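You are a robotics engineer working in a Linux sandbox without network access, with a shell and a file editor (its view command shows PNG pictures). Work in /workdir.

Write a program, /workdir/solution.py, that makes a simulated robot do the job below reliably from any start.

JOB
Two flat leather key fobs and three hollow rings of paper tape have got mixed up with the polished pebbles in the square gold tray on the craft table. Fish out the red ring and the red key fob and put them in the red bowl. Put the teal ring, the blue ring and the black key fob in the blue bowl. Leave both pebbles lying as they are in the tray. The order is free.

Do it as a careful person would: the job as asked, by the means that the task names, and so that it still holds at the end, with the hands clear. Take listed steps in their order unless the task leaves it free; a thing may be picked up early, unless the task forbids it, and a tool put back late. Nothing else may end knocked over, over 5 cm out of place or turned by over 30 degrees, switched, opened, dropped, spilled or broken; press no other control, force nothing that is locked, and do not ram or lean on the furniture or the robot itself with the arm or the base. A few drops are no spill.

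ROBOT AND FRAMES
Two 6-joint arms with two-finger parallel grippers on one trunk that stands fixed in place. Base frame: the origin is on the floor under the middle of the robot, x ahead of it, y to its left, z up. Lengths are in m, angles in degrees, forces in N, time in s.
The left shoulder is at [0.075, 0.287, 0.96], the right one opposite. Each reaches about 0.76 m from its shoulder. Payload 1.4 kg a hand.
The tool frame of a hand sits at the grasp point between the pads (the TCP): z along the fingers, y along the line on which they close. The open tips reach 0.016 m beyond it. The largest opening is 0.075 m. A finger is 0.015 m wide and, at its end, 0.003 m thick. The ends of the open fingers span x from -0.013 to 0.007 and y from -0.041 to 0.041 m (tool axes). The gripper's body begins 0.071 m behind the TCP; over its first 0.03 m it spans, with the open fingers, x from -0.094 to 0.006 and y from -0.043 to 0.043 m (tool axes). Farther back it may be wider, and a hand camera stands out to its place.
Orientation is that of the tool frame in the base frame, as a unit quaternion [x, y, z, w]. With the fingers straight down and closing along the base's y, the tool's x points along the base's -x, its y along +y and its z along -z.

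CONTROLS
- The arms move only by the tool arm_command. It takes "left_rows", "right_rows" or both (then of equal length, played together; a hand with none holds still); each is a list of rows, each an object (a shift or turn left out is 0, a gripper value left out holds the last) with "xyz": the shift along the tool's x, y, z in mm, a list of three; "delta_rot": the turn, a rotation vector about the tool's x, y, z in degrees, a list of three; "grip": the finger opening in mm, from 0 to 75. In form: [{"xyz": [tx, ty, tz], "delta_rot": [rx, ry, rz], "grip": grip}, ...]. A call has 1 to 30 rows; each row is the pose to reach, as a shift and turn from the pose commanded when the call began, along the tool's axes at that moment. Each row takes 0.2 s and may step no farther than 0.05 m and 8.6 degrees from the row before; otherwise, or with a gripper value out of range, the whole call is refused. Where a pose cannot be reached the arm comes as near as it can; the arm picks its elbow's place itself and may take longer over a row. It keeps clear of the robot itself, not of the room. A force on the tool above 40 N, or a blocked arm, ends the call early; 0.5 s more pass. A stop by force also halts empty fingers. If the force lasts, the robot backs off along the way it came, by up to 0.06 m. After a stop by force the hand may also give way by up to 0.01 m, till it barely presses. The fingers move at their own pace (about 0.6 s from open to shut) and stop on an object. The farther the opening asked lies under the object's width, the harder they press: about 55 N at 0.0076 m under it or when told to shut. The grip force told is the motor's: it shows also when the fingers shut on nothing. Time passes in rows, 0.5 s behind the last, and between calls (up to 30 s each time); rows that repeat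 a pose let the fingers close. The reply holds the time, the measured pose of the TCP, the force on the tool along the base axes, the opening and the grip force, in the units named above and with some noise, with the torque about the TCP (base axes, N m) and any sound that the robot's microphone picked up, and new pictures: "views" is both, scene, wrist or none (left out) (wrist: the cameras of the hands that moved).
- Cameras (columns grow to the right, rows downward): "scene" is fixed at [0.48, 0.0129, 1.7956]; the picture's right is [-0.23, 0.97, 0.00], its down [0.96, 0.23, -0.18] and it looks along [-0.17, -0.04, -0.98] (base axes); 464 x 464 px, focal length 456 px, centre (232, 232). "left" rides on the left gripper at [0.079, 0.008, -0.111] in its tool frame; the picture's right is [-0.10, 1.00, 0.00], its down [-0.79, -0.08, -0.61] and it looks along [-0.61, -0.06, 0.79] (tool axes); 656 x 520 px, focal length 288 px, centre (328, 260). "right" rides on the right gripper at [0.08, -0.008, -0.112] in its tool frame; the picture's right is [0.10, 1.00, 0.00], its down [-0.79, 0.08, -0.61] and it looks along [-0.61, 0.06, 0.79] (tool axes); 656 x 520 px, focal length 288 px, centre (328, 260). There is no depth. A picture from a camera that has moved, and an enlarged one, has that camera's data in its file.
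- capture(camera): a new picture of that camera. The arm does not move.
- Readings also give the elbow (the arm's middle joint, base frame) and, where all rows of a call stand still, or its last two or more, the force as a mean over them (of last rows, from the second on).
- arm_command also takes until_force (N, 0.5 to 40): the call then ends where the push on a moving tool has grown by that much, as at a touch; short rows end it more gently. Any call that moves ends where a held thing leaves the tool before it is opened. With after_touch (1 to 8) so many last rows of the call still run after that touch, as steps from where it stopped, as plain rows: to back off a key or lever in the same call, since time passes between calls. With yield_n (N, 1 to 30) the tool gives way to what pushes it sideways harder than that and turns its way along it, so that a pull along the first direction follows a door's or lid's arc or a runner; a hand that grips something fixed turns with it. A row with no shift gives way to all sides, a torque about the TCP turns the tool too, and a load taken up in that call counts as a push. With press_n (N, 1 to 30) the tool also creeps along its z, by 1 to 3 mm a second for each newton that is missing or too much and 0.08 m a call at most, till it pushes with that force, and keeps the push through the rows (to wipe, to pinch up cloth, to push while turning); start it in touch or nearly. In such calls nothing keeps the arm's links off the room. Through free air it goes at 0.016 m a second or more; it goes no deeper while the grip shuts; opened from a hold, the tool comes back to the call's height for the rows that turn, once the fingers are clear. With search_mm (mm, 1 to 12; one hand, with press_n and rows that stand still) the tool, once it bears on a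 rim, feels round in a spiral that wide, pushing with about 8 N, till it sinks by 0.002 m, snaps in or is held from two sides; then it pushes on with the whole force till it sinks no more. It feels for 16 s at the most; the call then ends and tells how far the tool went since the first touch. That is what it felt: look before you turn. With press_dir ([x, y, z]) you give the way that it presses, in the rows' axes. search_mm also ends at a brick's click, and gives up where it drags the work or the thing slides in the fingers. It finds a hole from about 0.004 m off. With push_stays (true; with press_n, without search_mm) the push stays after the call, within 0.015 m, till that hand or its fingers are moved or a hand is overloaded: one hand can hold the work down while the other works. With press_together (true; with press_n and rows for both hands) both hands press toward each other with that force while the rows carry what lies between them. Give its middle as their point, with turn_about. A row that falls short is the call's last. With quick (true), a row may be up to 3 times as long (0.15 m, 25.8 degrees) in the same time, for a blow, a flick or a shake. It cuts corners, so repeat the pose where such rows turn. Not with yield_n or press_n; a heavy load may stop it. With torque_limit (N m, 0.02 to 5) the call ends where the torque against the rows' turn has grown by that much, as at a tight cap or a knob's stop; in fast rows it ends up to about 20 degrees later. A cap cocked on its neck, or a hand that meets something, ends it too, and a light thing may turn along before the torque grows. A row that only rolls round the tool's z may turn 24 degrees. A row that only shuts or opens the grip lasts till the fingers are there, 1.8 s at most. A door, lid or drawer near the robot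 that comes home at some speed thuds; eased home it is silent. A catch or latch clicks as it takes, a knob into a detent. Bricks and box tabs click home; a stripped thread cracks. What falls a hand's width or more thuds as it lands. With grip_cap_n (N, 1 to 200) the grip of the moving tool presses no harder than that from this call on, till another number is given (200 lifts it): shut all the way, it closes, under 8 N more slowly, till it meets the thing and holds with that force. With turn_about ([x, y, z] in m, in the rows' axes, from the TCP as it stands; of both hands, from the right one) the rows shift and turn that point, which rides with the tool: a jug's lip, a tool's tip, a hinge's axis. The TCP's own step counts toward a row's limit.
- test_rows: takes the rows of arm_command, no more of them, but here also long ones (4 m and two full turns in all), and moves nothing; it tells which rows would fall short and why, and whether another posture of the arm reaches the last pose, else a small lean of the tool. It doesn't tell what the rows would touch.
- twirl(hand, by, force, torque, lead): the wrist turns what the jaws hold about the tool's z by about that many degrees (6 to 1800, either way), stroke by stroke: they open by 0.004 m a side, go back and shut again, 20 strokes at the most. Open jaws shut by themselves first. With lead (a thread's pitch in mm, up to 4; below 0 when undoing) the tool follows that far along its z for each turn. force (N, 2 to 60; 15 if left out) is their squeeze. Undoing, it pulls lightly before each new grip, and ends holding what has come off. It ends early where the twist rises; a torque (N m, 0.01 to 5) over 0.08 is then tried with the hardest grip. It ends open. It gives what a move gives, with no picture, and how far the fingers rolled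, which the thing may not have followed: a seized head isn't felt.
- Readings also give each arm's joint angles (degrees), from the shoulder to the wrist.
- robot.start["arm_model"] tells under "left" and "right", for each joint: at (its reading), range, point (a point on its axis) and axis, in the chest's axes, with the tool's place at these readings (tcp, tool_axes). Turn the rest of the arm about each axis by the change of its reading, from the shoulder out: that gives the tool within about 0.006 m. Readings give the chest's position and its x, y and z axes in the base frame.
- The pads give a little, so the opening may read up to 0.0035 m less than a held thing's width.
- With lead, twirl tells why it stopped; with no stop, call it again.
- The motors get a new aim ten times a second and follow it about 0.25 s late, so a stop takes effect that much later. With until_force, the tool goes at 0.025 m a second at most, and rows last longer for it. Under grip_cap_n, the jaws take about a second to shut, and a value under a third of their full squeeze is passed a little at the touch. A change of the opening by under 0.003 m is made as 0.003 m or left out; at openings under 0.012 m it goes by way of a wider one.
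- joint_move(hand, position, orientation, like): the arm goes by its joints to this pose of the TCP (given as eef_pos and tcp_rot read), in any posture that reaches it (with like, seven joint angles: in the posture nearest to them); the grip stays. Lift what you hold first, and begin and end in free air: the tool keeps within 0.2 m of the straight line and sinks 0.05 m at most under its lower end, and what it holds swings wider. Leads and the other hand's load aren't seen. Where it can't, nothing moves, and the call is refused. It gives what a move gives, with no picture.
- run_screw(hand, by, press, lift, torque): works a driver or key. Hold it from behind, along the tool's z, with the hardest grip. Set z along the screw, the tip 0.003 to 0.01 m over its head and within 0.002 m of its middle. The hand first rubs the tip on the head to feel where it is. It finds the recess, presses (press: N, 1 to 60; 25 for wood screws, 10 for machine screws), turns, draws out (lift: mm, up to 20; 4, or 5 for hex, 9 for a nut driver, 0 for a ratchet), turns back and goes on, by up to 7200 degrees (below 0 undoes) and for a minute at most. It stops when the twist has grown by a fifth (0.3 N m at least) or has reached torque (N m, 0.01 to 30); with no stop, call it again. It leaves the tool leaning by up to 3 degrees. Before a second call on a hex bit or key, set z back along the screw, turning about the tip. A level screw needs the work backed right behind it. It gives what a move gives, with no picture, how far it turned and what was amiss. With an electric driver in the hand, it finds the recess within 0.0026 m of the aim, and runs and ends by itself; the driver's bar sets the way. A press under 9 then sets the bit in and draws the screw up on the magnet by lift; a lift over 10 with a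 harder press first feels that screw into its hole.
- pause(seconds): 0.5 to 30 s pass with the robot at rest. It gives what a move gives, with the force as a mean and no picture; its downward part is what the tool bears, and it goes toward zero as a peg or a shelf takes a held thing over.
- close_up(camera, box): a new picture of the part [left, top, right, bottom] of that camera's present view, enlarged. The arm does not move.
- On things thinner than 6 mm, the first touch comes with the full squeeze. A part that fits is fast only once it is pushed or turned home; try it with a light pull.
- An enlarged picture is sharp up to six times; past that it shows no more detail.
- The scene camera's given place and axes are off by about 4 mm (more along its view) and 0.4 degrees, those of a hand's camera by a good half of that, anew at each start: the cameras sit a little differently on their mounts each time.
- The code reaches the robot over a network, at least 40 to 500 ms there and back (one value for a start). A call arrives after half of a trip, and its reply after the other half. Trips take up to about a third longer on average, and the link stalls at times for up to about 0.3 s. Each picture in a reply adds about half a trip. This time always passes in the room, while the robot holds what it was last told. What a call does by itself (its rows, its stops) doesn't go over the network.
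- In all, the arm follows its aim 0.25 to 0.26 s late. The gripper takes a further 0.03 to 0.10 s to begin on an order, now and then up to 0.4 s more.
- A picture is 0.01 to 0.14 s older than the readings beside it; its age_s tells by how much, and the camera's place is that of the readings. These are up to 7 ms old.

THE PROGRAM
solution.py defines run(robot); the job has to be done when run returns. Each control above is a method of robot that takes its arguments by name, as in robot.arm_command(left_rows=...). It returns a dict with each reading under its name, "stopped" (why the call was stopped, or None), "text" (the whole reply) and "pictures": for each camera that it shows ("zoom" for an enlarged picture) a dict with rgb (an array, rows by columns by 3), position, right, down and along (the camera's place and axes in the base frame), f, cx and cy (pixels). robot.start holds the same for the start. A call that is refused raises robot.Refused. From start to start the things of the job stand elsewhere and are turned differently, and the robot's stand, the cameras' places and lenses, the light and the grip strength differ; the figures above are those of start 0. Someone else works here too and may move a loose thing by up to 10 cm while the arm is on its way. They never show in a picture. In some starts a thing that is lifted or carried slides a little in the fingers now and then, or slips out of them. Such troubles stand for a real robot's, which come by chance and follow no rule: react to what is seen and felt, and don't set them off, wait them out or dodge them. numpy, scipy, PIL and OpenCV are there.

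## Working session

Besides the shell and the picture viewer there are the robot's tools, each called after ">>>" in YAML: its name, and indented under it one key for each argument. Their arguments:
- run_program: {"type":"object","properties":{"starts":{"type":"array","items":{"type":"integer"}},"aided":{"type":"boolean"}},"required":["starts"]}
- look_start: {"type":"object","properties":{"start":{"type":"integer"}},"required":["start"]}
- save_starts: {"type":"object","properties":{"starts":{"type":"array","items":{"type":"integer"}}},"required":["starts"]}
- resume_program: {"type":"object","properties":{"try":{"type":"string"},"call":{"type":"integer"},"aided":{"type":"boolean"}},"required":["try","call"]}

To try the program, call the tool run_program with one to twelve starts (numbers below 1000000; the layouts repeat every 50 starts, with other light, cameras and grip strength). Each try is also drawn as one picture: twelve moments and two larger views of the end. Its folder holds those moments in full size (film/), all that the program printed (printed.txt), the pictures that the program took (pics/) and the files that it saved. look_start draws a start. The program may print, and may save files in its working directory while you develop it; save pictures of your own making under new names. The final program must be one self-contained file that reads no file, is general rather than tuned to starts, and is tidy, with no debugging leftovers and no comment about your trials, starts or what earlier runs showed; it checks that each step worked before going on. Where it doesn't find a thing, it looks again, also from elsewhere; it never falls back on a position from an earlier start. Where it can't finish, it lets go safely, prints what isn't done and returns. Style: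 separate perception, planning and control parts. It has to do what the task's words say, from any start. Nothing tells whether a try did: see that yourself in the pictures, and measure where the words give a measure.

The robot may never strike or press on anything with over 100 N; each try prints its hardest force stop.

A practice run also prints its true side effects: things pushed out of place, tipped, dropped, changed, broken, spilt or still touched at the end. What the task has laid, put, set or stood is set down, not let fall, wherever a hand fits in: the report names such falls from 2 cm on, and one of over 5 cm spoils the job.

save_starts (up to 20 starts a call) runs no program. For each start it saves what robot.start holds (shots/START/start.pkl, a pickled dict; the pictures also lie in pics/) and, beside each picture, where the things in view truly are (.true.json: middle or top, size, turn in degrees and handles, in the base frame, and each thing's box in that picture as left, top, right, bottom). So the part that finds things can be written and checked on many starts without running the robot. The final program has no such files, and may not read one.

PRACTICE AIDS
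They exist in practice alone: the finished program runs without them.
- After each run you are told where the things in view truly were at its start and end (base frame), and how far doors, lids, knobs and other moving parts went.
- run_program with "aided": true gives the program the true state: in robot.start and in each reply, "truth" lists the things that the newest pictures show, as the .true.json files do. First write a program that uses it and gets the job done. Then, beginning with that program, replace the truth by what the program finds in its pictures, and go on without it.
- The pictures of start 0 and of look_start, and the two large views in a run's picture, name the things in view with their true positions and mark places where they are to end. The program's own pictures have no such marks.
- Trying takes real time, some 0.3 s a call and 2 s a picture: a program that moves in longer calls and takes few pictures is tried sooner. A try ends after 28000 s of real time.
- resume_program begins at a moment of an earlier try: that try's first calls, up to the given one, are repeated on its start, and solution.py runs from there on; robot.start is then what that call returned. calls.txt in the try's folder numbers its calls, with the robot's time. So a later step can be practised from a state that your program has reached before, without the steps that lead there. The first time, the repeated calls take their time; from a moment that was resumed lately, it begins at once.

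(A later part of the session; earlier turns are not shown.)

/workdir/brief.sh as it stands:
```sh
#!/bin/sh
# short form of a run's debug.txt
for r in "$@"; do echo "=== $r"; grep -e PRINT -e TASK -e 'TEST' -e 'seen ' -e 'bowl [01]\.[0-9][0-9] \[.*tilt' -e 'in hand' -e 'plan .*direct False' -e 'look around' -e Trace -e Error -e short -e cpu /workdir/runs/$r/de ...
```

>>> run_program:
  starts: [65,70158,70164,114,59,60,115,70152]

```text
start 65: the program ran to its end; ended at 444 s after 301 calls; force stops 0; side effects: cat bowl blue was pushed out of place; gold tray was pushed out of place; picture: runs/017_start65/film.png
truly, at the start (base frame, m): paper tape roll middle [0.525, 0.0, 0.812], turned 90.0 degrees; cat bowl middle [0.391, -0.246, 0.82], turned -6.0 degrees; paper tape roll middle [0.525, 0.105, 0.812], turned 90.0 degrees; cat bowl middle [0.426, 0.344, 0.82], turned 103.0 degrees; paper tape roll middle [0.41, 0.05, 0.812], turned 90.0 degrees; leather key fob middle [0.455, 0.115, 0.806], turned -180.0 degrees; leather key fob middle [0.455, -0.015, 0.806], turned -180.0 degrees; leather key fob middle [0.68, -0.23, 0.802], turned 90.0 degrees; felt flower middle [0.66, -0.14, 0.804], turned 90.0 degrees; leftover yarn ball middle [0.66, -0.48, 0.825], turned 90.0 degrees; gold tray middle [0.475, 0.05, 0.822], turned 90.0 degrees; polished pebble middle [0.49, 0.052, 0.813], turned 180.0 degrees; wooden star plaque middle [0.686, -0.06, 0.804], turned 90.0 degrees; polished pebble middle [0.565, 0.053, 0.813], turned 90.0 degrees; settled paint bottle middle [0.78, -0.44, 0.847], turned 90.0 degrees; resin pendant mould middle [0.67, 0.04, 0.808], turned 90.0 degrees
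truly, at the end (base frame, m): paper tape roll middle [0.388, -0.244, 0.816], turned -14.0 degrees; cat bowl middle [0.391, -0.249, 0.82], turned -5.0 degrees; paper tape roll middle [0.408, 0.404, 0.815], turned -152.0 degrees; cat bowl middle [0.383, 0.397, 0.82], turned 87.0 degrees; paper tape roll middle [0.359, 0.391, 0.816], turned 167.0 degrees; leather key fob middle [0.378, 0.394, 0.807], turned 85.0 degrees; leather key fob middle [0.392, -0.25, 0.807], turned 9.0 degrees; polished pebble middle [0.452, 0.209, 0.813], turned -144.0 degrees; gold tray middle [0.441, 0.199, 0.822], turned 126.0 degrees; polished pebble middle [0.512, 0.254, 0.813], turned 126.0 degrees
Setback: the red key fob is not where it was
Setback: stopped in row 12 (right hand): the held thing left the tool; the commanded pose 
Setback: stopped in row 6 (right hand): the held thing left the tool; the commanded pose i
Setback: stopped in row 16 (left hand): the held thing left the tool; the commanded pose i
Setback: stopped in row 2 (left hand): the held thing left the tool; the commanded pose is
Done: all five things were set down and seen in their bowls.

start 70158: the program ran to its end; ended at 281 s after 177 calls; force stops 0; side effects: none; picture: runs/017_start70158/film.png
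truly, at the start (base frame, m): paper tape roll middle [0.525, -0.05, 0.812], turned 90.0 degrees; cat bowl middle [0.469, -0.309, 0.82], turned 52.0 degrees; paper tape roll middle [0.525, 0.055, 0.812], turned 90.0 degrees; cat bowl middle [0.466, 0.301, 0.82], turned 31.0 degrees; paper tape roll middle [0.41, 0.0, 0.812], turned 90.0 degrees; leather key fob middle [0.455, 0.065, 0.806], turned -180.0 degrees; leather key fob middle [0.455, -0.065, 0.806], turned -180.0 degrees; felt flower middle [0.66, -0.19, 0.804], turned 90.0 degrees; leather key fob middle [0.68, -0.28, 0.802], turned 90.0 degrees; gold tray middle [0.475, 0.0, 0.822], turned 90.0 degrees; polished pebble middle [0.49, 0.002, 0.813], turned 180.0 degrees; polished pebble middle [0.565, 0.003, 0.813], turned 90.0 degrees; leftover yarn ball middle [0.66, -0.53, 0.825], turned 90.0 degrees; wooden star plaque middle [0.686, -0.11, 0.804], turned 90.0 degrees; resin pendant mould middle [0.67, -0.01, 0.808], turned 90.0 degrees; settled paint bottle middle [0.78, -0.49, 0.847], turned 90.0 degrees
truly, at the end (base frame, m): paper tape roll middle [0.463, -0.309, 0.816], turned 61.0 degrees; cat bowl middle [0.469, -0.309, 0.82], turned 52.0 degrees; paper tape roll middle [0.494, 0.3, 0.816], turned 107.0 degrees; cat bowl middle [0.467, 0.3, 0.82], turned 30.0 degrees; paper tape roll middle [0.445, 0.301, 0.816], turned 129.0 degrees; leather key fob middle [0.464, 0.304, 0.807], turned -84.0 degrees; leather key fob middle [0.467, -0.309, 0.807], turned 89.0 degrees
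Done: all five things were set down and seen in their bowls.

start 70164: the program ran to its end; ended at 283 s after 186 calls; force stops 0; side effects: none; picture: runs/017_start70164/film.png
truly, at the start (base frame, m): paper tape roll middle [0.575, -0.1, 0.812], turned 90.0 degrees; cat bowl middle [0.452, -0.281, 0.82], turned 81.0 degrees; paper tape roll middle [0.575, 0.005, 0.812], turned 90.0 degrees; cat bowl middle [0.493, 0.178, 0.82], turned -20.0 degrees; paper tape roll middle [0.46, -0.05, 0.812], turned 90.0 degrees; leather key fob middle [0.505, 0.015, 0.806], turned -180.0 degrees; leather key fob middle [0.505, -0.115, 0.806], turned -180.0 degrees; gold tray middle [0.525, -0.05, 0.822], turned 90.0 degrees; polished pebble middle [0.54, -0.048, 0.813], turned 180.0 degrees; polished pebble middle [0.615, -0.047, 0.813], turned 90.0 degrees
truly, at the end (base frame, m): paper tape roll middle [0.462, -0.363, 0.816], turned 59.0 degrees; cat bowl middle [0.466, -0.363, 0.82], turned 81.0 degrees; paper tape roll middle [0.5, 0.156, 0.816], turned 56.0 degrees; cat bowl middle [0.493, 0.178, 0.82], turned -20.0 degrees; paper tape roll middle [0.485, 0.204, 0.816], turned 61.0 degrees; leather key fob middle [0.493, 0.179, 0.807], turned 160.0 degrees; leather key fob middle [0.466, -0.364, 0.807], turned 80.0 degrees
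truly, parts that move: glue gun dock power switch turns from 0 (shut) to 24 (open) degrees: -0 at the start, -0 to -0 on the way, -0 at the end
Done: all five things were set down and seen in their bowls.

start 114: the program ran to its end; ended at 358 s after 205 calls; force stops 0; side effects: none; picture: runs/017_start114/film.png
truly, at the start (base frame, m): paper tape roll middle [0.575, -0.1, 0.812], turned 90.0 degrees; cat bowl middle [0.452, -0.281, 0.82], turned 81.0 degrees; paper tape roll middle [0.575, 0.005, 0.812], turned 90.0 degrees; cat bowl middle [0.493, 0.178, 0.82], turned -20.0 degrees; paper tape roll middle [0.46, -0.05, 0.812], turned 90.0 degrees; leather key fob middle [0.505, 0.015, 0.806], turned -180.0 degrees; leather key fob middle [0.505, -0.115, 0.806], turned -180.0 degrees; gold tray middle [0.525, -0.05, 0.822], turned 90.0 degrees; polished pebble middle [0.54, -0.048, 0.813], turned 180.0 degrees; polished pebble middle [0.615, -0.047, 0.813], turned 90.0 degrees
truly, at the end (base frame, m): paper tape roll middle [0.447, -0.282, 0.816], turned 79.0 degrees; cat bowl middle [0.452, -0.281, 0.82], turned 81.0 degrees; paper tape roll middle [0.517, 0.173, 0.816], turned 101.0 degrees; cat bowl middle [0.491, 0.179, 0.82], turned -20.0 degrees; paper tape roll middle [0.465, 0.184, 0.816], turned 82.0 degrees; leather key fob middle [0.498, 0.18, 0.807], turned -114.0 degrees; leather key fob middle [0.451, -0.283, 0.807], turned 91.0 degrees
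Setback: stopped in row 4 (left hand): the held thing left the tool; the commanded pose is
Done: all five things were set down and seen in their bowls.

start 59: the program ran to its end; ended at 307 s after 186 calls; force stops 0; side effects: none; picture: runs/017_start59/film.png
truly, at the start (base frame, m): paper tape roll middle [0.475, -0.05, 0.812], turned 90.0 degrees; cat bowl middle [0.433, -0.295, 0.82], turned 135.0 degrees; paper tape roll middle [0.475, 0.055, 0.812], turned 90.0 degrees; cat bowl middle [0.464, 0.279, 0.82], turned 130.0 degrees; paper tape roll middle [0.36, 0.0, 0.812], turned 90.0 degrees; leather key fob middle [0.405, 0.065, 0.806], turned -180.0 degrees; leather key fob middle [0.405, -0.065, 0.806], turned -180.0 degrees; gold tray middle [0.425, 0.0, 0.822], turned 90.0 degrees; polished pebble middle [0.44, 0.002, 0.813], turned 180.0 degrees; polished pebble middle [0.515, 0.003, 0.813], turned 90.0 degrees; felt flower middle [0.61, -0.19, 0.804], turned 90.0 degrees; wooden star plaque middle [0.636, -0.11, 0.804], turned 90.0 degrees; resin pendant mould middle [0.62, -0.01, 0.808], turned 90.0 degrees; leather key fob middle [0.63, -0.28, 0.802], turned 90.0 degrees; resin pendant mould middle [0.62, 0.06, 0.808], turned 90.0 degrees
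truly, at the end (base frame, m): paper tape roll middle [0.433, -0.296, 0.816], turned 59.0 degrees; cat bowl middle [0.433, -0.295, 0.82], turned 135.0 degrees; paper tape roll middle [0.49, 0.279, 0.816], turned 171.0 degrees; cat bowl middle [0.464, 0.279, 0.82], turned 131.0 degrees; paper tape roll middle [0.441, 0.28, 0.816], turned 140.0 degrees; leather key fob middle [0.463, 0.28, 0.807], turned -88.0 degrees; leather key fob middle [0.432, -0.294, 0.807], turned 89.0 degrees; leftover yarn ball middle [0.61, -0.53, 0.825], turned 90.0 degrees; thread spool middle [0.63, 0.53, 0.826], turned 90.0 degrees
truly, parts that move: glue gun dock power switch turns from 0 (shut) to 24 (open) degrees: -0 at the start, -0 to -0 on the way, -0 at the end
Setback: the teal ring is not where it was
Done: all five things were set down and seen in their bowls.

start 60: the program ran to its end; ended at 309 s after 203 calls; force stops 0; side effects: none; picture: runs/017_start60/film.png
truly, at the start (base frame, m): paper tape roll middle [0.525, -0.05, 0.812], turned 90.0 degrees; cat bowl middle [0.491, -0.227, 0.82], turned 15.0 degrees; paper tape roll middle [0.525, 0.055, 0.812], turned 90.0 degrees; cat bowl middle [0.529, 0.297, 0.82], turned -116.0 degrees; paper tape roll middle [0.41, 0.0, 0.812], turned 90.0 degrees; leather key fob middle [0.455, 0.065, 0.806], turned -180.0 degrees; leather key fob middle [0.455, -0.065, 0.806], turned -180.0 degrees; gold tray middle [0.475, 0.0, 0.822], turned 90.0 degrees; polished pebble middle [0.49, 0.002, 0.813], turned 180.0 degrees; polished pebble middle [0.565, 0.003, 0.813], turned 90.0 degrees
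truly, at the end (base frame, m): paper tape roll middle [0.489, -0.23, 0.816], turned 69.0 degrees; cat bowl middle [0.491, -0.227, 0.82], turned 15.0 degrees; paper tape roll middle [0.555, 0.294, 0.816], turned 118.0 degrees; cat bowl middle [0.529, 0.296, 0.82], turned -116.0 degrees; paper tape roll middle [0.505, 0.299, 0.816], turned 142.0 degrees; leather key fob middle [0.528, 0.298, 0.807], turned -91.0 degrees; leather key fob middle [0.488, -0.228, 0.807], turned 99.0 degrees
Setback: the red key fob is not where it was
Done: all five things were set down and seen in their bowls.

start 115: the program ran to its end; ended at 254 s after 170 calls; force stops 0; side effects: none; picture: runs/017_start115/film.png
truly, at the start (base frame, m): paper tape roll middle [0.525, 0.0, 0.812], turned 90.0 degrees; cat bowl middle [0.391, -0.246, 0.82], turned -6.0 degrees; paper tape roll middle [0.525, 0.105, 0.812], turned 90.0 degrees; cat bowl middle [0.426, 0.344, 0.82], turned 103.0 degrees; paper tape roll middle [0.41, 0.05, 0.812], turned 90.0 degrees; leather key fob middle [0.455, 0.115, 0.806], turned -180.0 degrees; leather key fob middle [0.455, -0.015, 0.806], turned -180.0 degrees; leather key fob middle [0.68, -0.23, 0.802], turned 90.0 degrees; felt flower middle [0.66, -0.14, 0.804], turned 90.0 degrees; leftover yarn ball middle [0.66, -0.48, 0.825], turned 90.0 degrees; gold tray middle [0.475, 0.05, 0.822], turned 90.0 degrees; polished pebble middle [0.49, 0.052, 0.813], turned 180.0 degrees; wooden star plaque middle [0.686, -0.06, 0.804], turned 90.0 degrees; polished pebble middle [0.565, 0.053, 0.813], turned 90.0 degrees; settled paint bottle middle [0.78, -0.44, 0.847], turned 90.0 degrees; resin pendant mould middle [0.67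, 0.04, 0.808], turned 90.0 degrees
truly, at the end (base frame, m): paper tape roll middle [0.399, -0.245, 0.816], turned 72.0 degrees; cat bowl middle [0.391, -0.246, 0.82], turned -6.0 degrees; paper tape roll middle [0.452, 0.349, 0.816], turned 123.0 degrees; cat bowl middle [0.426, 0.344, 0.82], turned 103.0 degrees; paper tape roll middle [0.402, 0.339, 0.816], turned 130.0 degrees; leather key fob middle [0.423, 0.344, 0.807], turned -79.0 degrees; leather key fob middle [0.391, -0.247, 0.807], turned 101.0 degrees
Done: all five things were set down and seen in their bowls.

start 70152: the program ran to its end; ended at 332 s after 192 calls; force stops 0; side effects: none; picture: runs/017_start70152/film.png
truly, at the start (base frame, m): paper tape roll middle [0.575, -0.1, 0.812], turned 90.0 degrees; cat bowl middle [0.509, -0.362, 0.82], turned -1.0 degrees; paper tape roll middle [0.575, 0.005, 0.812], turned 90.0 degrees; cat bowl middle [0.504, 0.242, 0.82], turned 174.0 degrees; paper tape roll middle [0.46, -0.05, 0.812], turned 90.0 degrees; leather key fob middle [0.505, 0.015, 0.806], turned -180.0 degrees; leather key fob middle [0.505, -0.115, 0.806], turned -180.0 degrees; gold tray middle [0.525, -0.05, 0.822], turned 90.0 degrees; polished pebble middle [0.54, -0.048, 0.813], turned 180.0 degrees; polished pebble middle [0.615, -0.047, 0.813], turned 90.0 degrees
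truly, at the end (base frame, m): paper tape roll middle [0.511, -0.362, 0.816], turned 14.0 degrees; cat bowl middle [0.509, -0.362, 0.82], turned -1.0 degrees; paper tape roll middle [0.526, 0.241, 0.816], turned 92.0 degrees; cat bowl middle [0.503, 0.242, 0.82], turned 174.0 degrees; paper tape roll middle [0.477, 0.243, 0.816], turned 123.0 degrees; leather key fob middle [0.502, 0.243, 0.807], turned -101.0 degrees; leather key fob middle [0.507, -0.362, 0.807], turned 80.0 degrees
Setback: the red ring is not where it was
Done: all five things were set down and seen in their bowls.
```

```bash
cd /workdir && ./brief.sh 017_start65; ls runs/017_start65 | head -30; wc -l src/*.py
```

```text
=== 017_start65

TASK red key fob 1 | s1.00 s0.00 <PRINT Setback: the red key fob is not where it was>
TASK red key fob 2 | s1.00 s1.00 <    short: stopped in row 12 (right hand): the held thing left the tool; the commanded pose is now the measure> <PRINT Setback: stopped in row 12 (right hand): the held thing left the tool; the commanded pose is now the mea>
TASK red key fob 3 | s0.96 s0.95 h0.89 b1.00 h1.00 b0.96
TASK red ring 1 | s0.99 s0.99 <    short: stopped in row 6 (right hand): the held thing left the tool; the commanded pose is now the measured> <PRINT Setback: stopped in row 6 (right hand): the held thing left the tool; the commanded pose is now the meas>
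TASK red ring 2 | s0.99 s0.99 h0.95 b1.00 h0.71 b1.00
TASK black key fob 1 | s1.00 s1.00 <    short: stopped in row 16 (left hand): the held thing left the tool; the commanded pose is now the measured> <PRINT Setback: stopped in row 16 (left hand): the held thing left the tool; the commanded pose is now the meas>
TASK black key fob 1 | s0.95 s0.96 h0.93 b1.00 h0.95 b1.00
TASK teal ring 1 | s0.99 s0.99 <    short: stopped in row 2 (left hand): the held thing left the tool; the commanded pose is now the measured > <    short: stopped in row 1 (left hand): the held thing left the tool; the commanded pose is now the measured > <PRINT Setback: stopped in row 2 (left hand): the held thing left the tool; the commanded pose is now the measu>
TASK teal ring 2 | s0.99 s1.00 h0.36 b0.89 h0.38 b1.00 h0.45 b0.92 h0.51 b1.00 h0.73 b0.94
TASK blue ring 1 | s0.99 s0.99 h0.98 b0.98 h0.98 b0.95 <PRINT Done: all five things were set down and seen in their bowls.> <cpu 73.206387143>
calls.txt
debug.txt
film
film.png
log.pkl
pics
printed.txt
solution.py
  229 src/a_head.py
  547 src/b_perception.py
  294 src/c_planning.py
  515 src/d_control.py
   62 src/z_debug.py
 1647 total
```

```bash
cd /workdir && cat src/a_head.py src/c_planning.py
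```

```text
"""Sort the tape rings and key fobs out of the gold tray into the red and the blue bowl.

The scene camera surveys the table while the arms are out of its way. Close to a thing, the hand's
camera fits the known outlines to its picture, which tells where the hand truly is. Each thing is
taken, carried low and set down; the next survey checks the result. Lengths are in metres, angles in
radians.
"""
from dataclasses import dataclass, field, replace
from itertools import product

import cv2
import numpy as np
from scipy import ndimage
from scipy.spatial.transform import Rotation

UP = np.array([0.0, 0.0, 1.0])
DEG = np.pi / 180


# ======================================================================================
# Geometry, and the shapes of the things and of the hand
# ======================================================================================

def turn(vector):
    """Rotation matrix (or matrices) of a rotation vector."""
    return Rotation.from_rotvec(vector).as_matrix()


def turn_between(start, end):
    """Rotation vector, in base axes, that takes one orientation to another."""
    return Rotation.from_matrix(end @ np.swapaxes(start, -1, -2)).as_rotvec()


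def angle_between(start, end):
    return np.arccos(np.clip((np.trace(start.T @ end) - 1) / 2, -1, 1))


def unit(vector):
    return vector / np.maximum(np.linalg.norm(vector, axis=-1, keepdims=True), 1e-12)


def heading(angle):
    return np.array([np.cos(angle), np.sin(angle), 0.0])


def apart(a, b):
    """Level distance between two points."""
    return float(np.linalg.norm(a[:2] - b[:2]))


@dataclass(frozen=True, eq=False)
class Pose:
    p: np.ndarray
    R: np.ndarray

    def __matmul__(self, other):
        return Pose(self.place(other.p), self.R @ other.R)

    def place(self, points):
        return np.asarray(points) @ self.R.T + self.p

    def inverse(self):
        return Pose(-self.p @ self.R, self.R.T)

    def shifted(self, shift):
        return Pose(self.p + shift, self.R)

    def nudged(self, step, pivot=None):
        """Shifted by step[:3] and turned by step[3:] about the pivot, all in base axes."""
        pivot = self.p if pivot is None else pivot
        R = turn(step[3:])
        return Pose(pivot + step[:3] + R @ (self.p - pivot), R @ self.R)

    def step_to(self, other):
        return np.r_[other.p - self.p, turn_between(self.R, other.R)]


def rounded_box(half_x, half_y, radii):
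    """Anticlockwise outline of a rectangle with the given corner radii."""
    arcs = []
    for k, (sign, radius) in enumerate(zip(((1, 1), (-1, 1), (-1, -1), (1, -1)), radii)):
        angles = (k + (np.arange(12) + 0.5) / 12) * np.pi / 2
        centre = np.array(sign) * (np.array([half_x, half_y]) - radius)
        arcs.append(centre + radius * np.c_[np.cos(angles), np.sin(angles)])
    return np.vstack(arcs)


def circle(radius):
    return rounded_box(radius, radius, [radius] * 4)


def at_height(outline, *heights):
    return np.vstack([np.c_[outline, np.full(len(outline), z)] for z in heights])


def convex_outline(points):
    """Anticlockwise outline of the points as seen from above."""
    return cv2.convexHull(np.ascontiguousarray(points[:, :2], np.float32))[:, 0].astype(float)


@dataclass(frozen=True, eq=False)
class Shape:
    """A thing's form in its own frame."""
    name: str
    corners: np.ndarray  # their convex hull is its outline; of a bowl or tray, the rim
    core: np.ndarray     # points at which its colour shows from any side
    symmetry: float      # turn about its z after which it looks nearly the same; 0 for round things
    wall: tuple = ()     # of a hollow thing: its inner and outer half width, its bottom and its top
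    flare: float = 0.0   # how much its wall leans outward

    def half_width(self, points):
        """Distance of points from its axis, taken square for a square thing."""
        return np.linalg.norm(points[..., :2], np.inf if self.symmetry else 2, axis=-1)


TABLE_Z = 0.80
WORK_AREA = np.array([0.48, 0.0, TABLE_Z])

FOB_THICKNESS = 0.0035
FOB_OUTLINE = rounded_box(0.030, 0.020, (0.008, 0.016, 0.016, 0.008))
FOB = Shape("key fob", at_height(FOB_OUTLINE, FOB_THICKNESS / 2, -FOB_THICKNESS / 2),
            at_height(np.vstack([0.8 * FOB_OUTLINE, 0.4 * FOB_OUTLINE[::2]]), 0.0), np.pi)

RING_RADIUS, RING_BORE, RING_HEIGHT = 0.0218, 0.0148, 0.016
RING = Shape("ring", at_height(circle(RING_RADIUS), RING_HEIGHT / 2, -RING_HEIGHT / 2),
             at_height(circle((RING_RADIUS + RING_BORE) / 2)[::2], 0.006, -0.006), 0.0,
             (RING_BORE, RING_RADIUS, -RING_HEIGHT / 2, RING_HEIGHT / 2))

BOWL_RADIUS = 0.0599
BOWL_FLOOR_Z, BOWL_RIM_Z = TABLE_Z + 0.005, TABLE_Z + 0.0405
BOWL = Shape("bowl", at_height(circle(BOWL_RADIUS), 0.0), at_height(circle(0.9 * BOWL_RADIUS), 0.0), 0.0,
             (BOWL_RADIUS - 0.003, BOWL_RADIUS, TABLE_Z - BOWL_RIM_Z, 0.0), 0.25)

TRAY_HALF = 0.135
TRAY_FLOOR_Z, TRAY_RIM_Z = TABLE_Z + 0.004, TABLE_Z + 0.045
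TRAY_OUTLINE = rounded_box(TRAY_HALF, TRAY_HALF, [0.003] * 4)
TRAY = Shape("tray", at_height(TRAY_OUTLINE, 0.0), at_height(rounded_box(0.115, 0.115, [0.05] * 4), 0.0), np.pi / 2,
             (TRAY_HALF - 0.004, TRAY_HALF, TABLE_Z - TRAY_RIM_Z, 0.0))

PEBBLE_HEIGHT = 0.019


@dataclass(frozen=True, eq=False)
class Thing:
    shape: Shape
    colour: str
    pose: Pose

    @classmethod
    def lying(cls, shape, colour, point, level):
        """Level, over the point, with its lowest corner at this height."""
        return cls(shape, colour, Pose(np.r_[point[:2], level - shape.corners[:, 2].min()], np.eye(3)))

    @property
    def name(self):
        return f"{self.colour} {self.shape.name}"

    @property
    def corners(self):
        return self.pose.place(self.shape.corners)

    @property
    def bottom(self):
        return self.corners[:, 2].min()

    @property
    def tilt(self):
        return np.arccos(min(abs(self.pose.R[2, 2]), 1.0))

    def at(self, pose):
        return replace(self, pose=pose)

    def shifted(self, shift):
        return self.at(self.pose.shifted(shift))

    def turned(self, R):
        """In another orientation, resting at the same height."""
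        thing = self.at(Pose(self.pose.p, R))
        return thing.shifted((self.bottom - thing.bottom) * UP)

    def levelled(self):
        return self.at(Pose(self.pose.p, turn(np.arctan2(self.pose.R[1, 0], self.pose.R[0, 0]) * UP)))

    def hides(self, points, eye):
        """Which of the points its wall hides from the eye, or nearly so."""
        inner, outer, bottom, top = self.shape.wall
        own = self.pose.inverse()
        points, rays = own.place(points)[..., None, :], (own.place(eye) - own.place(points))[..., None, :]
        shares = np.clip((np.linspace(bottom, top, 5) - points[..., 2]) / (rays[..., 2] + 1e-9), 0, 1)
        widths = self.shape.half_width(points + shares[..., None] * rays)
        return (np.ptp(shares, axis=-1) > 0) & (widths.min(-1) < outer + 0.002) & (widths.max(-1) > inner - 0.002)


def in_sight(thing, points, eye, screens):
    """Which of these points of the thing are not hidden from the eye by any other of the screens."""
    hidden = np.zeros(np.broadcast(points, eye).shape[:-1], bool)
    for screen in screens:
        if screen.name != thing.name:
            hidden |= screen.hides(points, eye)
    return ~hidden


def room_in(vessel, points):
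    """Distance of points from the inner wall of a bowl or the tray; negative in the wall and beyond it."""
    local = vessel.pose.inverse().place(points)
    above = local[..., 2]
    inward = vessel.shape.wall[0] + vessel.shape.flare * np.minimum(above, 0) - vessel.shape.half_width(local)
    return np.where(above > 0, np.hypot(np.maximum(inward, 0), above), inward)


# A finger in tool axes, level by level from its end: z, least x, greatest x, thickness.
FINGER_LEVELS = np.array([
    (0.016, -0.005, 0.007, 0.003), (0.006, -0.014, 0.007, 0.0045), (-0.004, -0.023, 0.007, 0.0062),
    (-0.014, -0.032, 0.007, 0.009), (-0.024, -0.042, 0.008, 0.012), (-0.035, -0.055, 0.008, 0.017),
    (-0.045, -0.075, 0.010, 0.024), (-0.056, -0.094, 0.010, 0.031)])
FINGER_POINTS = np.array([(x, y, z) for z, back, front, thickness in FINGER_LEVELS
                          for x in np.linspace(back, front, 4) for y in (0.0, thickness)])
# The end of a finger as the hand's camera sees it; y counts from the pad.
FINGER_SILHOUETTE = np.array([(5.7, 6.2, -4.6), (5.9, 2.45, 15.3), (4.95, 0.1, 15.4), (-4.8, 0.0, 15.0),
                              (-18.7, 0.0, 0.1)]) / 1000
TIP_CORNER = np.array([0.0065, 0.0, 0.016])
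CAMERA_CENTRE = np.array([0.085, 0.0, -0.118])
CAMERA_RADIUS = 0.026
FULL_GAP = 0.075


def finger_points(gap, side):
    """Points on the finger at +y (side 1) or -y (side -1), in tool axes, eight for each level."""
    return (FINGER_POINTS + (0, gap / 2, 0)) * (1, side, 1)


# ======================================================================================
# Planning
# ======================================================================================

CARRY_Z = TRAY_RIM_Z + 0.012  # lowest point of the hand and its load on the way
LOOK_Z = TRAY_RIM_Z + 0.025   # fingertips for the first look at a thing
HOVER = 0.024                 # height over its goal from which the hand takes its last look
SPARE_GAP = 0.018             # how much wider than a thing the fingers come down
RELEASE_GAP = 0.010           # how much wider than a thing they open to let it go
GRIP_DEPTH = 0.0065           # how far the fingertips reach below the middle of a thing
WALL_GRIP = 0.011             # opening at which flat pads hold a ring's round wall
RING_SEAT = 0.0245            # two rings lie this far to each side of a bowl's middle


class Kinematics:
    """Joint model of one arm, for many poses at a time."""

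    def __init__(self, start, side):
        model = start["arm_model"][side]
        chest = Pose(np.array(start["chest position"]), np.array(start["chest axes"]).T)
        joints = [k for k, axis in enumerate(model["axis"]) if any(axis)]
        self.home = np.radians(model["at"])[joints]
        self.limits = np.radians(model["range"])[joints]
        self.points = chest.place(np.array(model["point"])[joints])
        self.axes = unit(np.array(model["axis"])[joints] @ chest.R.T)
        self.tool = chest @ Pose(np.array(model["tcp"]), Rotation.from_matrix(np.array(model["tool_axes"]).T).as_matrix())
        self.shoulder = self.points[0]

    def azimuth(self, point):
        """Direction in which the point lies from the arm's first joint."""
        offset = point - self.shoulder
        return np.arctan2(offset[..., 1], offset[..., 0])

    def forward(self, angles):
        """Tool positions, orientations and Jacobians for rows of joint angles."""
        R, shift = np.tile(np.eye(3), (len(angles), 1, 1)), np.zeros((len(angles), 3))
        axes, points = [], []
        for axis, point, change in zip(self.axes, self.points, (angles - self.home).T):
            axes.append(R @ axis)
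            points.append(R @ point + shift)
            R = R @ turn(np.outer(change, axis))
            shift = points[-1] - R @ point
        position, axes, points = R @ self.tool.p + shift, np.stack(axes, 2), np.stack(points, 2)
        linear = np.cross(axes, position[:, :, None] - points, axis=1)
        return position, R @ self.tool.R, np.concatenate([linear, axes], 1)

    def inverse(self, poses):
        """Elbow-up joint angles for the poses, and how far each stays from the joints' ends (< 0: out of reach)."""
        position, R = np.array([pose.p for pose in poses]), np.array([pose.R for pose in poses])
        angles = np.tile(np.radians([0.0, 45, 70, 60, 90, 0]), (len(poses), 1))
        angles[:, 0] = self.azimuth(position) * self.axes[0, 2]
        roll = self.forward(angles)[1].transpose(0, 2, 1) @ R
        angles[:, 5] = (np.arctan2(roll[:, 1, 0] - roll[:, 0, 1], roll[:, 0, 0] + roll[:, 1, 1])
                        * np.sign(self.axes[5] @ self.tool.R[:, 2]))
        weights = np.array([1, 1, 1, 0.2, 0.2, 0.2])
        for _ in range(20):
            reached, reached_R, jacobian = self.forward(angles)
            miss = np.c_[position - reached, turn_between(reached_R, R)] * weights
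            jacobian = jacobian * weights[:, None]
            across = jacobian.transpose(0, 2, 1)
            change = np.linalg.solve(across @ jacobian + 1e-4 * np.eye(6), across @ miss[:, :, None])
            angles += np.clip(change[:, :, 0], -0.4, 0.4)
            angles[:, 2] = np.maximum(angles[:, 2], 20 * DEG)
        room = np.minimum(angles - self.limits[:, 0], self.limits[:, 1] - angles).min(1)
        room = np.minimum(room, (angles[:, 2] - 24 * DEG) / 3)
        return angles, np.where(np.linalg.norm(miss, axis=1) < 1e-3, room, -1.0)

    def swing(self, start, end, heights):
        """Poses from start to end along a straight line in joint space.

        `heights` gives a pose's lowest point; that changes evenly on the way.
        """
        (first, last), _ = self.inverse([start, end])
        shares = np.linspace(0, 1, 41)[1:-1]
        positions, orientations, _ = self.forward(first + shares[:, None] * (last - first))
        wanted = heights(start) + shares * (heights(end) - heights(start))
        poses = [Pose(p, R) for p, R in zip(positions, orientations)]
        return [pose.shifted((z - heights(pose)) * UP) for pose, z in zip(poses, wanted)] + [end]


def tool_axes(closing, lean):
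    """Fingers down and closing along a level line, their tips swung forward about that line by the lean."""
    return np.column_stack([np.cross(closing, -UP), closing, -UP]) @ turn([0, -lean, 0])


def lean_of(tool):
    return np.arctan2(-tool.R[2, 0], -tool.R[2, 2])


def lowest(tool, gap, load=None):
    """Height of the lowest point of the fingers and of their load (a thing in the tool frame)."""
    points = [finger_points(gap, side)[:16] for side in (1, -1)] + ([load.corners] if load else [])
    return tool.place(np.vstack(points))[:, 2].min()


def raised(tool, gap, height, load=None):
    """The tool pose moved up or down so that the lowest point of fingers and load is at this height."""
    return tool.shifted((height - lowest(tool, gap, load)) * UP)


class Obstacles:
    """What the hand has to avoid while it takes or sets down an item, perhaps inside a vessel.

    All that lies beyond that vessel's wall counts as solid, so the fingers never close on the wall.
    """

    def __init__(self, scene, item, vessel):
        self.vessel = vessel
        self.bodies = [(outline, TRAY_FLOOR_Z + PEBBLE_HEIGHT) for outline in scene.pebbles]
        self.bodies += [(convex_outline(thing.corners[::3]), thing.corners[:, 2].max())
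                        for thing in [*scene.vessels, *scene.others(item)] if thing is not vessel]

    def distance(self, points):
        """Distance of each point from the nearest obstacle; negative inside."""
        nearest = room_in(self.vessel, points) if self.vessel else np.full(len(points), np.inf)
        for outline, top in self.bodies:
            sides = np.roll(outline, -1, 0) - outline
            normals = unit(np.c_[sides[:, 1], -sides[:, 0]])
            beside = (points[:, :2] @ normals.T - (outline * normals).sum(1)).max(1)
            above = points[:, 2] - top
            nearest = np.minimum(nearest, np.where((beside > 0) & (above > 0), np.hypot(beside, above),
                                                   np.maximum(beside, above)))
        return nearest

    def clearance(self, tools, gaps):
        """Least room round the fingers and the camera, for each tool pose with its finger opening."""
        points = np.array([tool.place(np.vstack([finger_points(gap, 1), finger_points(gap, -1), CAMERA_CENTRE]))
                           for tool, gap in zip(tools, gaps)])
        room = self.distance(points.reshape(-1, 3)).reshape(len(tools), -1)
        return np.minimum(room[:, :-1].min(1), np.minimum(room[:, -1], points[:, -1, 2] - TRAY_RIM_Z + 0.015) - CAMERA_RADIUS)


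def crowding(room):
    """Cost of having so little room."""
    return np.where(room > -0.002, (np.maximum(0.0, 0.010 - room) / 0.003) ** 2, np.inf)


def strain(arm, low, high):
    """Cost of each pair of poses for the arm's joints; infinite where one is out of reach."""
    angles, room = arm.kinematics.inverse([arm.as_read(pose) for pose in low + high])
    room = np.minimum(room[:len(low)], room[len(low):])
    cost = (np.maximum(0, 6 * DEG - room) / (3 * DEG)) ** 2 + (angles[:len(low), 5] / (90 * DEG)) ** 2
    return np.where(room > 1 * DEG, cost, np.inf)


@dataclass
class Grasp:
    tool: Pose
    width: float    # of the thing between the pads
    gap: float      # opening with which the fingers come down
    on_floor: bool  # the fingertips have to bear on the floor to get hold of it
    cost: float


@dataclass
class Pinch:
    """A way for the pads to meet a thing."""
    line: np.ndarray  # level, along which they close
    tips: np.ndarray  # the point midway between the fingertips
    width: float
    cost: float
    in_bore: bool = False


def pinch_across(item, line, askew, cost=0.0, shift=0.0):
    """The whole item between the pads, which meet it askew by so much, and so far from its middle."""
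    width = np.ptp(item.corners @ line)
    tips = item.pose.p + shift * np.cross(line, UP) - (width / 2 * np.tan(askew) + GRIP_DEPTH) * UP
    return Pinch(line, tips, width, cost + (askew / (10 * DEG)) ** 2 + abs(shift) / 0.004)


def fob_pinches(fob):
    """By its long sides or else by its ends, never so far off its middle that the pads miss the straight edges."""
    for axis, play, cost in ((fob.pose.R[:, 1], 0.003 + 0.005 * np.cos(fob.tilt) ** 2, 0.0),
                             (fob.pose.R[:, 0], 0.003, 3.0)):
        askew = np.arcsin(min(abs(axis[2]), 1))
        for sign, shift in product((1, -1), (0.0, play, -play)):
            if askew < 46 * DEG:
                yield pinch_across(fob, sign * unit(axis * (1, 1, 0)), askew, cost, shift)


def ring_pinches(ring):
    """From outside; where there is no room for that, by its wall if it lies and by its faces if it stands."""
    axis = ring.pose.R[:, 2]
    for line in map(heading, np.arange(0, 360, 10) * DEG):
        askew = np.arcsin(min(abs(line @ axis), 1))
        if askew < 25 * DEG:
            yield pinch_across(ring, line, askew)
        if ring.tilt < 20 * DEG:
            for side in (1, -1):
                outward = side * unit(line - (line @ axis) * axis)
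                tips = ring.pose.p + (RING_RADIUS - WALL_GRIP / 2) * outward - 0.001 * UP
                yield Pinch(line, tips, WALL_GRIP, 5 + (ring.tilt / (10 * DEG)) ** 2, in_bore=True)
    if ring.tilt > 55 * DEG:
        for line in np.outer((1, -1), unit(axis * (1, 1, 0))):
            yield Pinch(line, ring.pose.p + 0.004 * UP, np.ptp(ring.corners @ line), 3 + 9 * abs(axis[2]))


def grasp_options(item, floor):
    pinches, best_lean = (ring_pinches, 15 * DEG) if item.shape is RING else (fob_pinches, 5 * DEG)
    for pinch, lean in product(pinches(item), np.arange(-6, 46, 3) * DEG):
        on_floor = pinch.tips[2] < floor - 0.002
        # The tips' lowest corner is set off so that a finger is centred in a bore, or its touch on the thing.
        offset = 0.0098 - 0.0135 * lean if pinch.in_bore else 0.0015 / max(on_floor * np.tan(lean), 0.3)
        corner = np.r_[pinch.tips[:2], max(pinch.tips[2], floor)] - offset * np.cross(pinch.line, UP)
        R = tool_axes(pinch.line, lean)
        tool = raised(Pose(corner - R @ TIP_CORNER, R), pinch.width, corner[2])
        for spare, cost in ((SPARE_GAP, 0.0), (0.55 * SPARE_GAP, 2.0)):
            yield Grasp(tool, pinch.width, min(pinch.width + spare, FULL_GAP), on_floor,
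                        pinch.cost + cost + abs(lean - best_lean) / (10 * DEG))


def plan_grasp(arm, scene, item, extra_cost):
    """Grasps that are in reach and free, the cheapest of each lean, best first."""
    options = list(grasp_options(item, scene.level_under(item)))
    obstacles = Obstacles(scene, item, scene.vessel_at(item.pose.p))
    rooms = obstacles.clearance([option.tool for option in options], [option.gap for option in options])
    options = [replace(option, cost=option.cost + cost + extra_cost(option))
               for option, cost in zip(options, crowding(rooms)) if np.isfinite(cost)]
    if not options:
        return []
    tools = [option.tool for option in options]
    eyes = np.array([[tool.place(CAMERA_CENTRE) + HOVER * UP] for tool in tools])
    hidden = 1 - in_sight(item, item.corners[::6], eyes, scene.screens).mean(1)
    costs = (strain(arm, tools, [raised(option.tool, option.gap, LOOK_Z) for option in options])
             + (hidden / 0.3) ** 2 + [option.cost for option in options])
    by_lean = {}
    for k in np.argsort(costs):
        if np.isfinite(costs[k]):
            by_lean.setdefault(round(lean_of(tools[k]) / DEG), replace(options[k], cost=costs[k]))
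    return list(by_lean.values())


def bowl_seats(arm, scene, item, bowl, rings_to_come):
    """Places (point, cost) for an item in a bowl, leaving room for the rings that are there or are to come."""
    contents = [thing for thing in scene.others(item) if scene.bowl_at(thing.pose.p) is bowl]
    rings = [thing for thing in contents if thing.shape is RING]
    middle = bowl.pose.p
    if item.shape is FOB or not (rings or rings_to_come):
        points = [middle]
    elif rings:
        points = [middle - RING_SEAT * unit((rings[0].pose.p - middle) * (1, 1, 0))]
    else:
        points = [middle + RING_SEAT * heading(arm.kinematics.azimuth(middle) + yaw) for yaw in (0, 1, -1)]
    seats = []
    for k, point in enumerate(points):
        under = [ring.corners[:, 2].max() for ring in rings if apart(point, ring.pose.p) < 2 * RING_RADIUS - 0.005]
        floor = max(under, default=BOWL_FLOOR_Z + (FOB_THICKNESS if item.shape is RING else 0))
        seats.append((np.r_[point[:2], floor], float(k > 0)))
    return seats


def tray_seats(scene, item, towards):
    """The free places (point, cost) on the tray's floor that are nearest to a point."""
    grid = np.arange(-0.09, 0.091, 0.015)
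    points = scene.tray.pose.place([(x, y, TRAY_FLOOR_Z - TRAY_RIM_Z) for x in grid for y in grid])
    room = Obstacles(scene, item, scene.tray).distance(points) - np.linalg.norm(item.shape.corners[:, :2], axis=1).max()
    costs = crowding(room - 0.005) + np.linalg.norm((points - towards)[:, :2], axis=1) / 0.03
    return [(points[k], costs[k] - costs.min()) for k in np.argsort(costs)[:3] if np.isfinite(costs[k])]


@dataclass
class Release:
    R: np.ndarray     # of the tool
    seat: np.ndarray  # the point under the load's middle on which it is to rest
    cost: float

    def tool(self, gap, load):
        return raised(Pose(self.seat - self.R @ load.pose.p, self.R), gap, self.seat[2], load)


def plan_release(arm, scene, load, gap, seats, vessel):
    """The best way to set a load down, as level as may be, on one of the seats; None if there is none."""
    level = np.arctan(load.pose.R[0, 2] / (load.pose.R[2, 2] or 1e-9))
    leans = np.unique(np.clip(np.r_[level + np.array([0, 6, -6, 12, -12]) * DEG, 0, 20 * DEG, 40 * DEG], -15 * DEG, 45 * DEG))
    tilts = [load.turned(tool_axes(heading(0), lean) @ load.pose.R).tilt for lean in leans]
    options = [Release(tool_axes(heading(yaw), lean), seat, seat_cost + 2 * np.log1p((tilt / (6 * DEG)) ** 2))
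               for seat, seat_cost in seats for lean, tilt in zip(leans, tilts) for yaw in np.arange(0, 360, 10) * DEG]
    if not options:
        return None
    tools = [option.tool(gap, load) for option in options]
    room = Obstacles(scene, load, vessel).clearance(tools, [gap] * len(tools))
    costs = (crowding(room + 0.002) + strain(arm, tools, [raised(tool, gap, CARRY_Z, load) for tool in tools])
             + [option.cost for option in options])
    return replace(options[costs.argmin()], cost=costs.min()) if np.isfinite(costs.min()) else None


def plan_look(arm, point):
    """A tool pose from which the hand's camera overlooks the surroundings of the point, or None."""
    across = heading(arm.kinematics.azimuth(point) + np.pi / 2)
    tools = [Pose(np.r_[point[:2], LOOK_Z + 0.06], tool_axes(across, lean)) for lean in np.arange(15, 61, 5) * DEG]
    return next((tool for tool, room in zip(tools, arm.kinematics.inverse(tools)[1]) if room > 3 * DEG), None)
```

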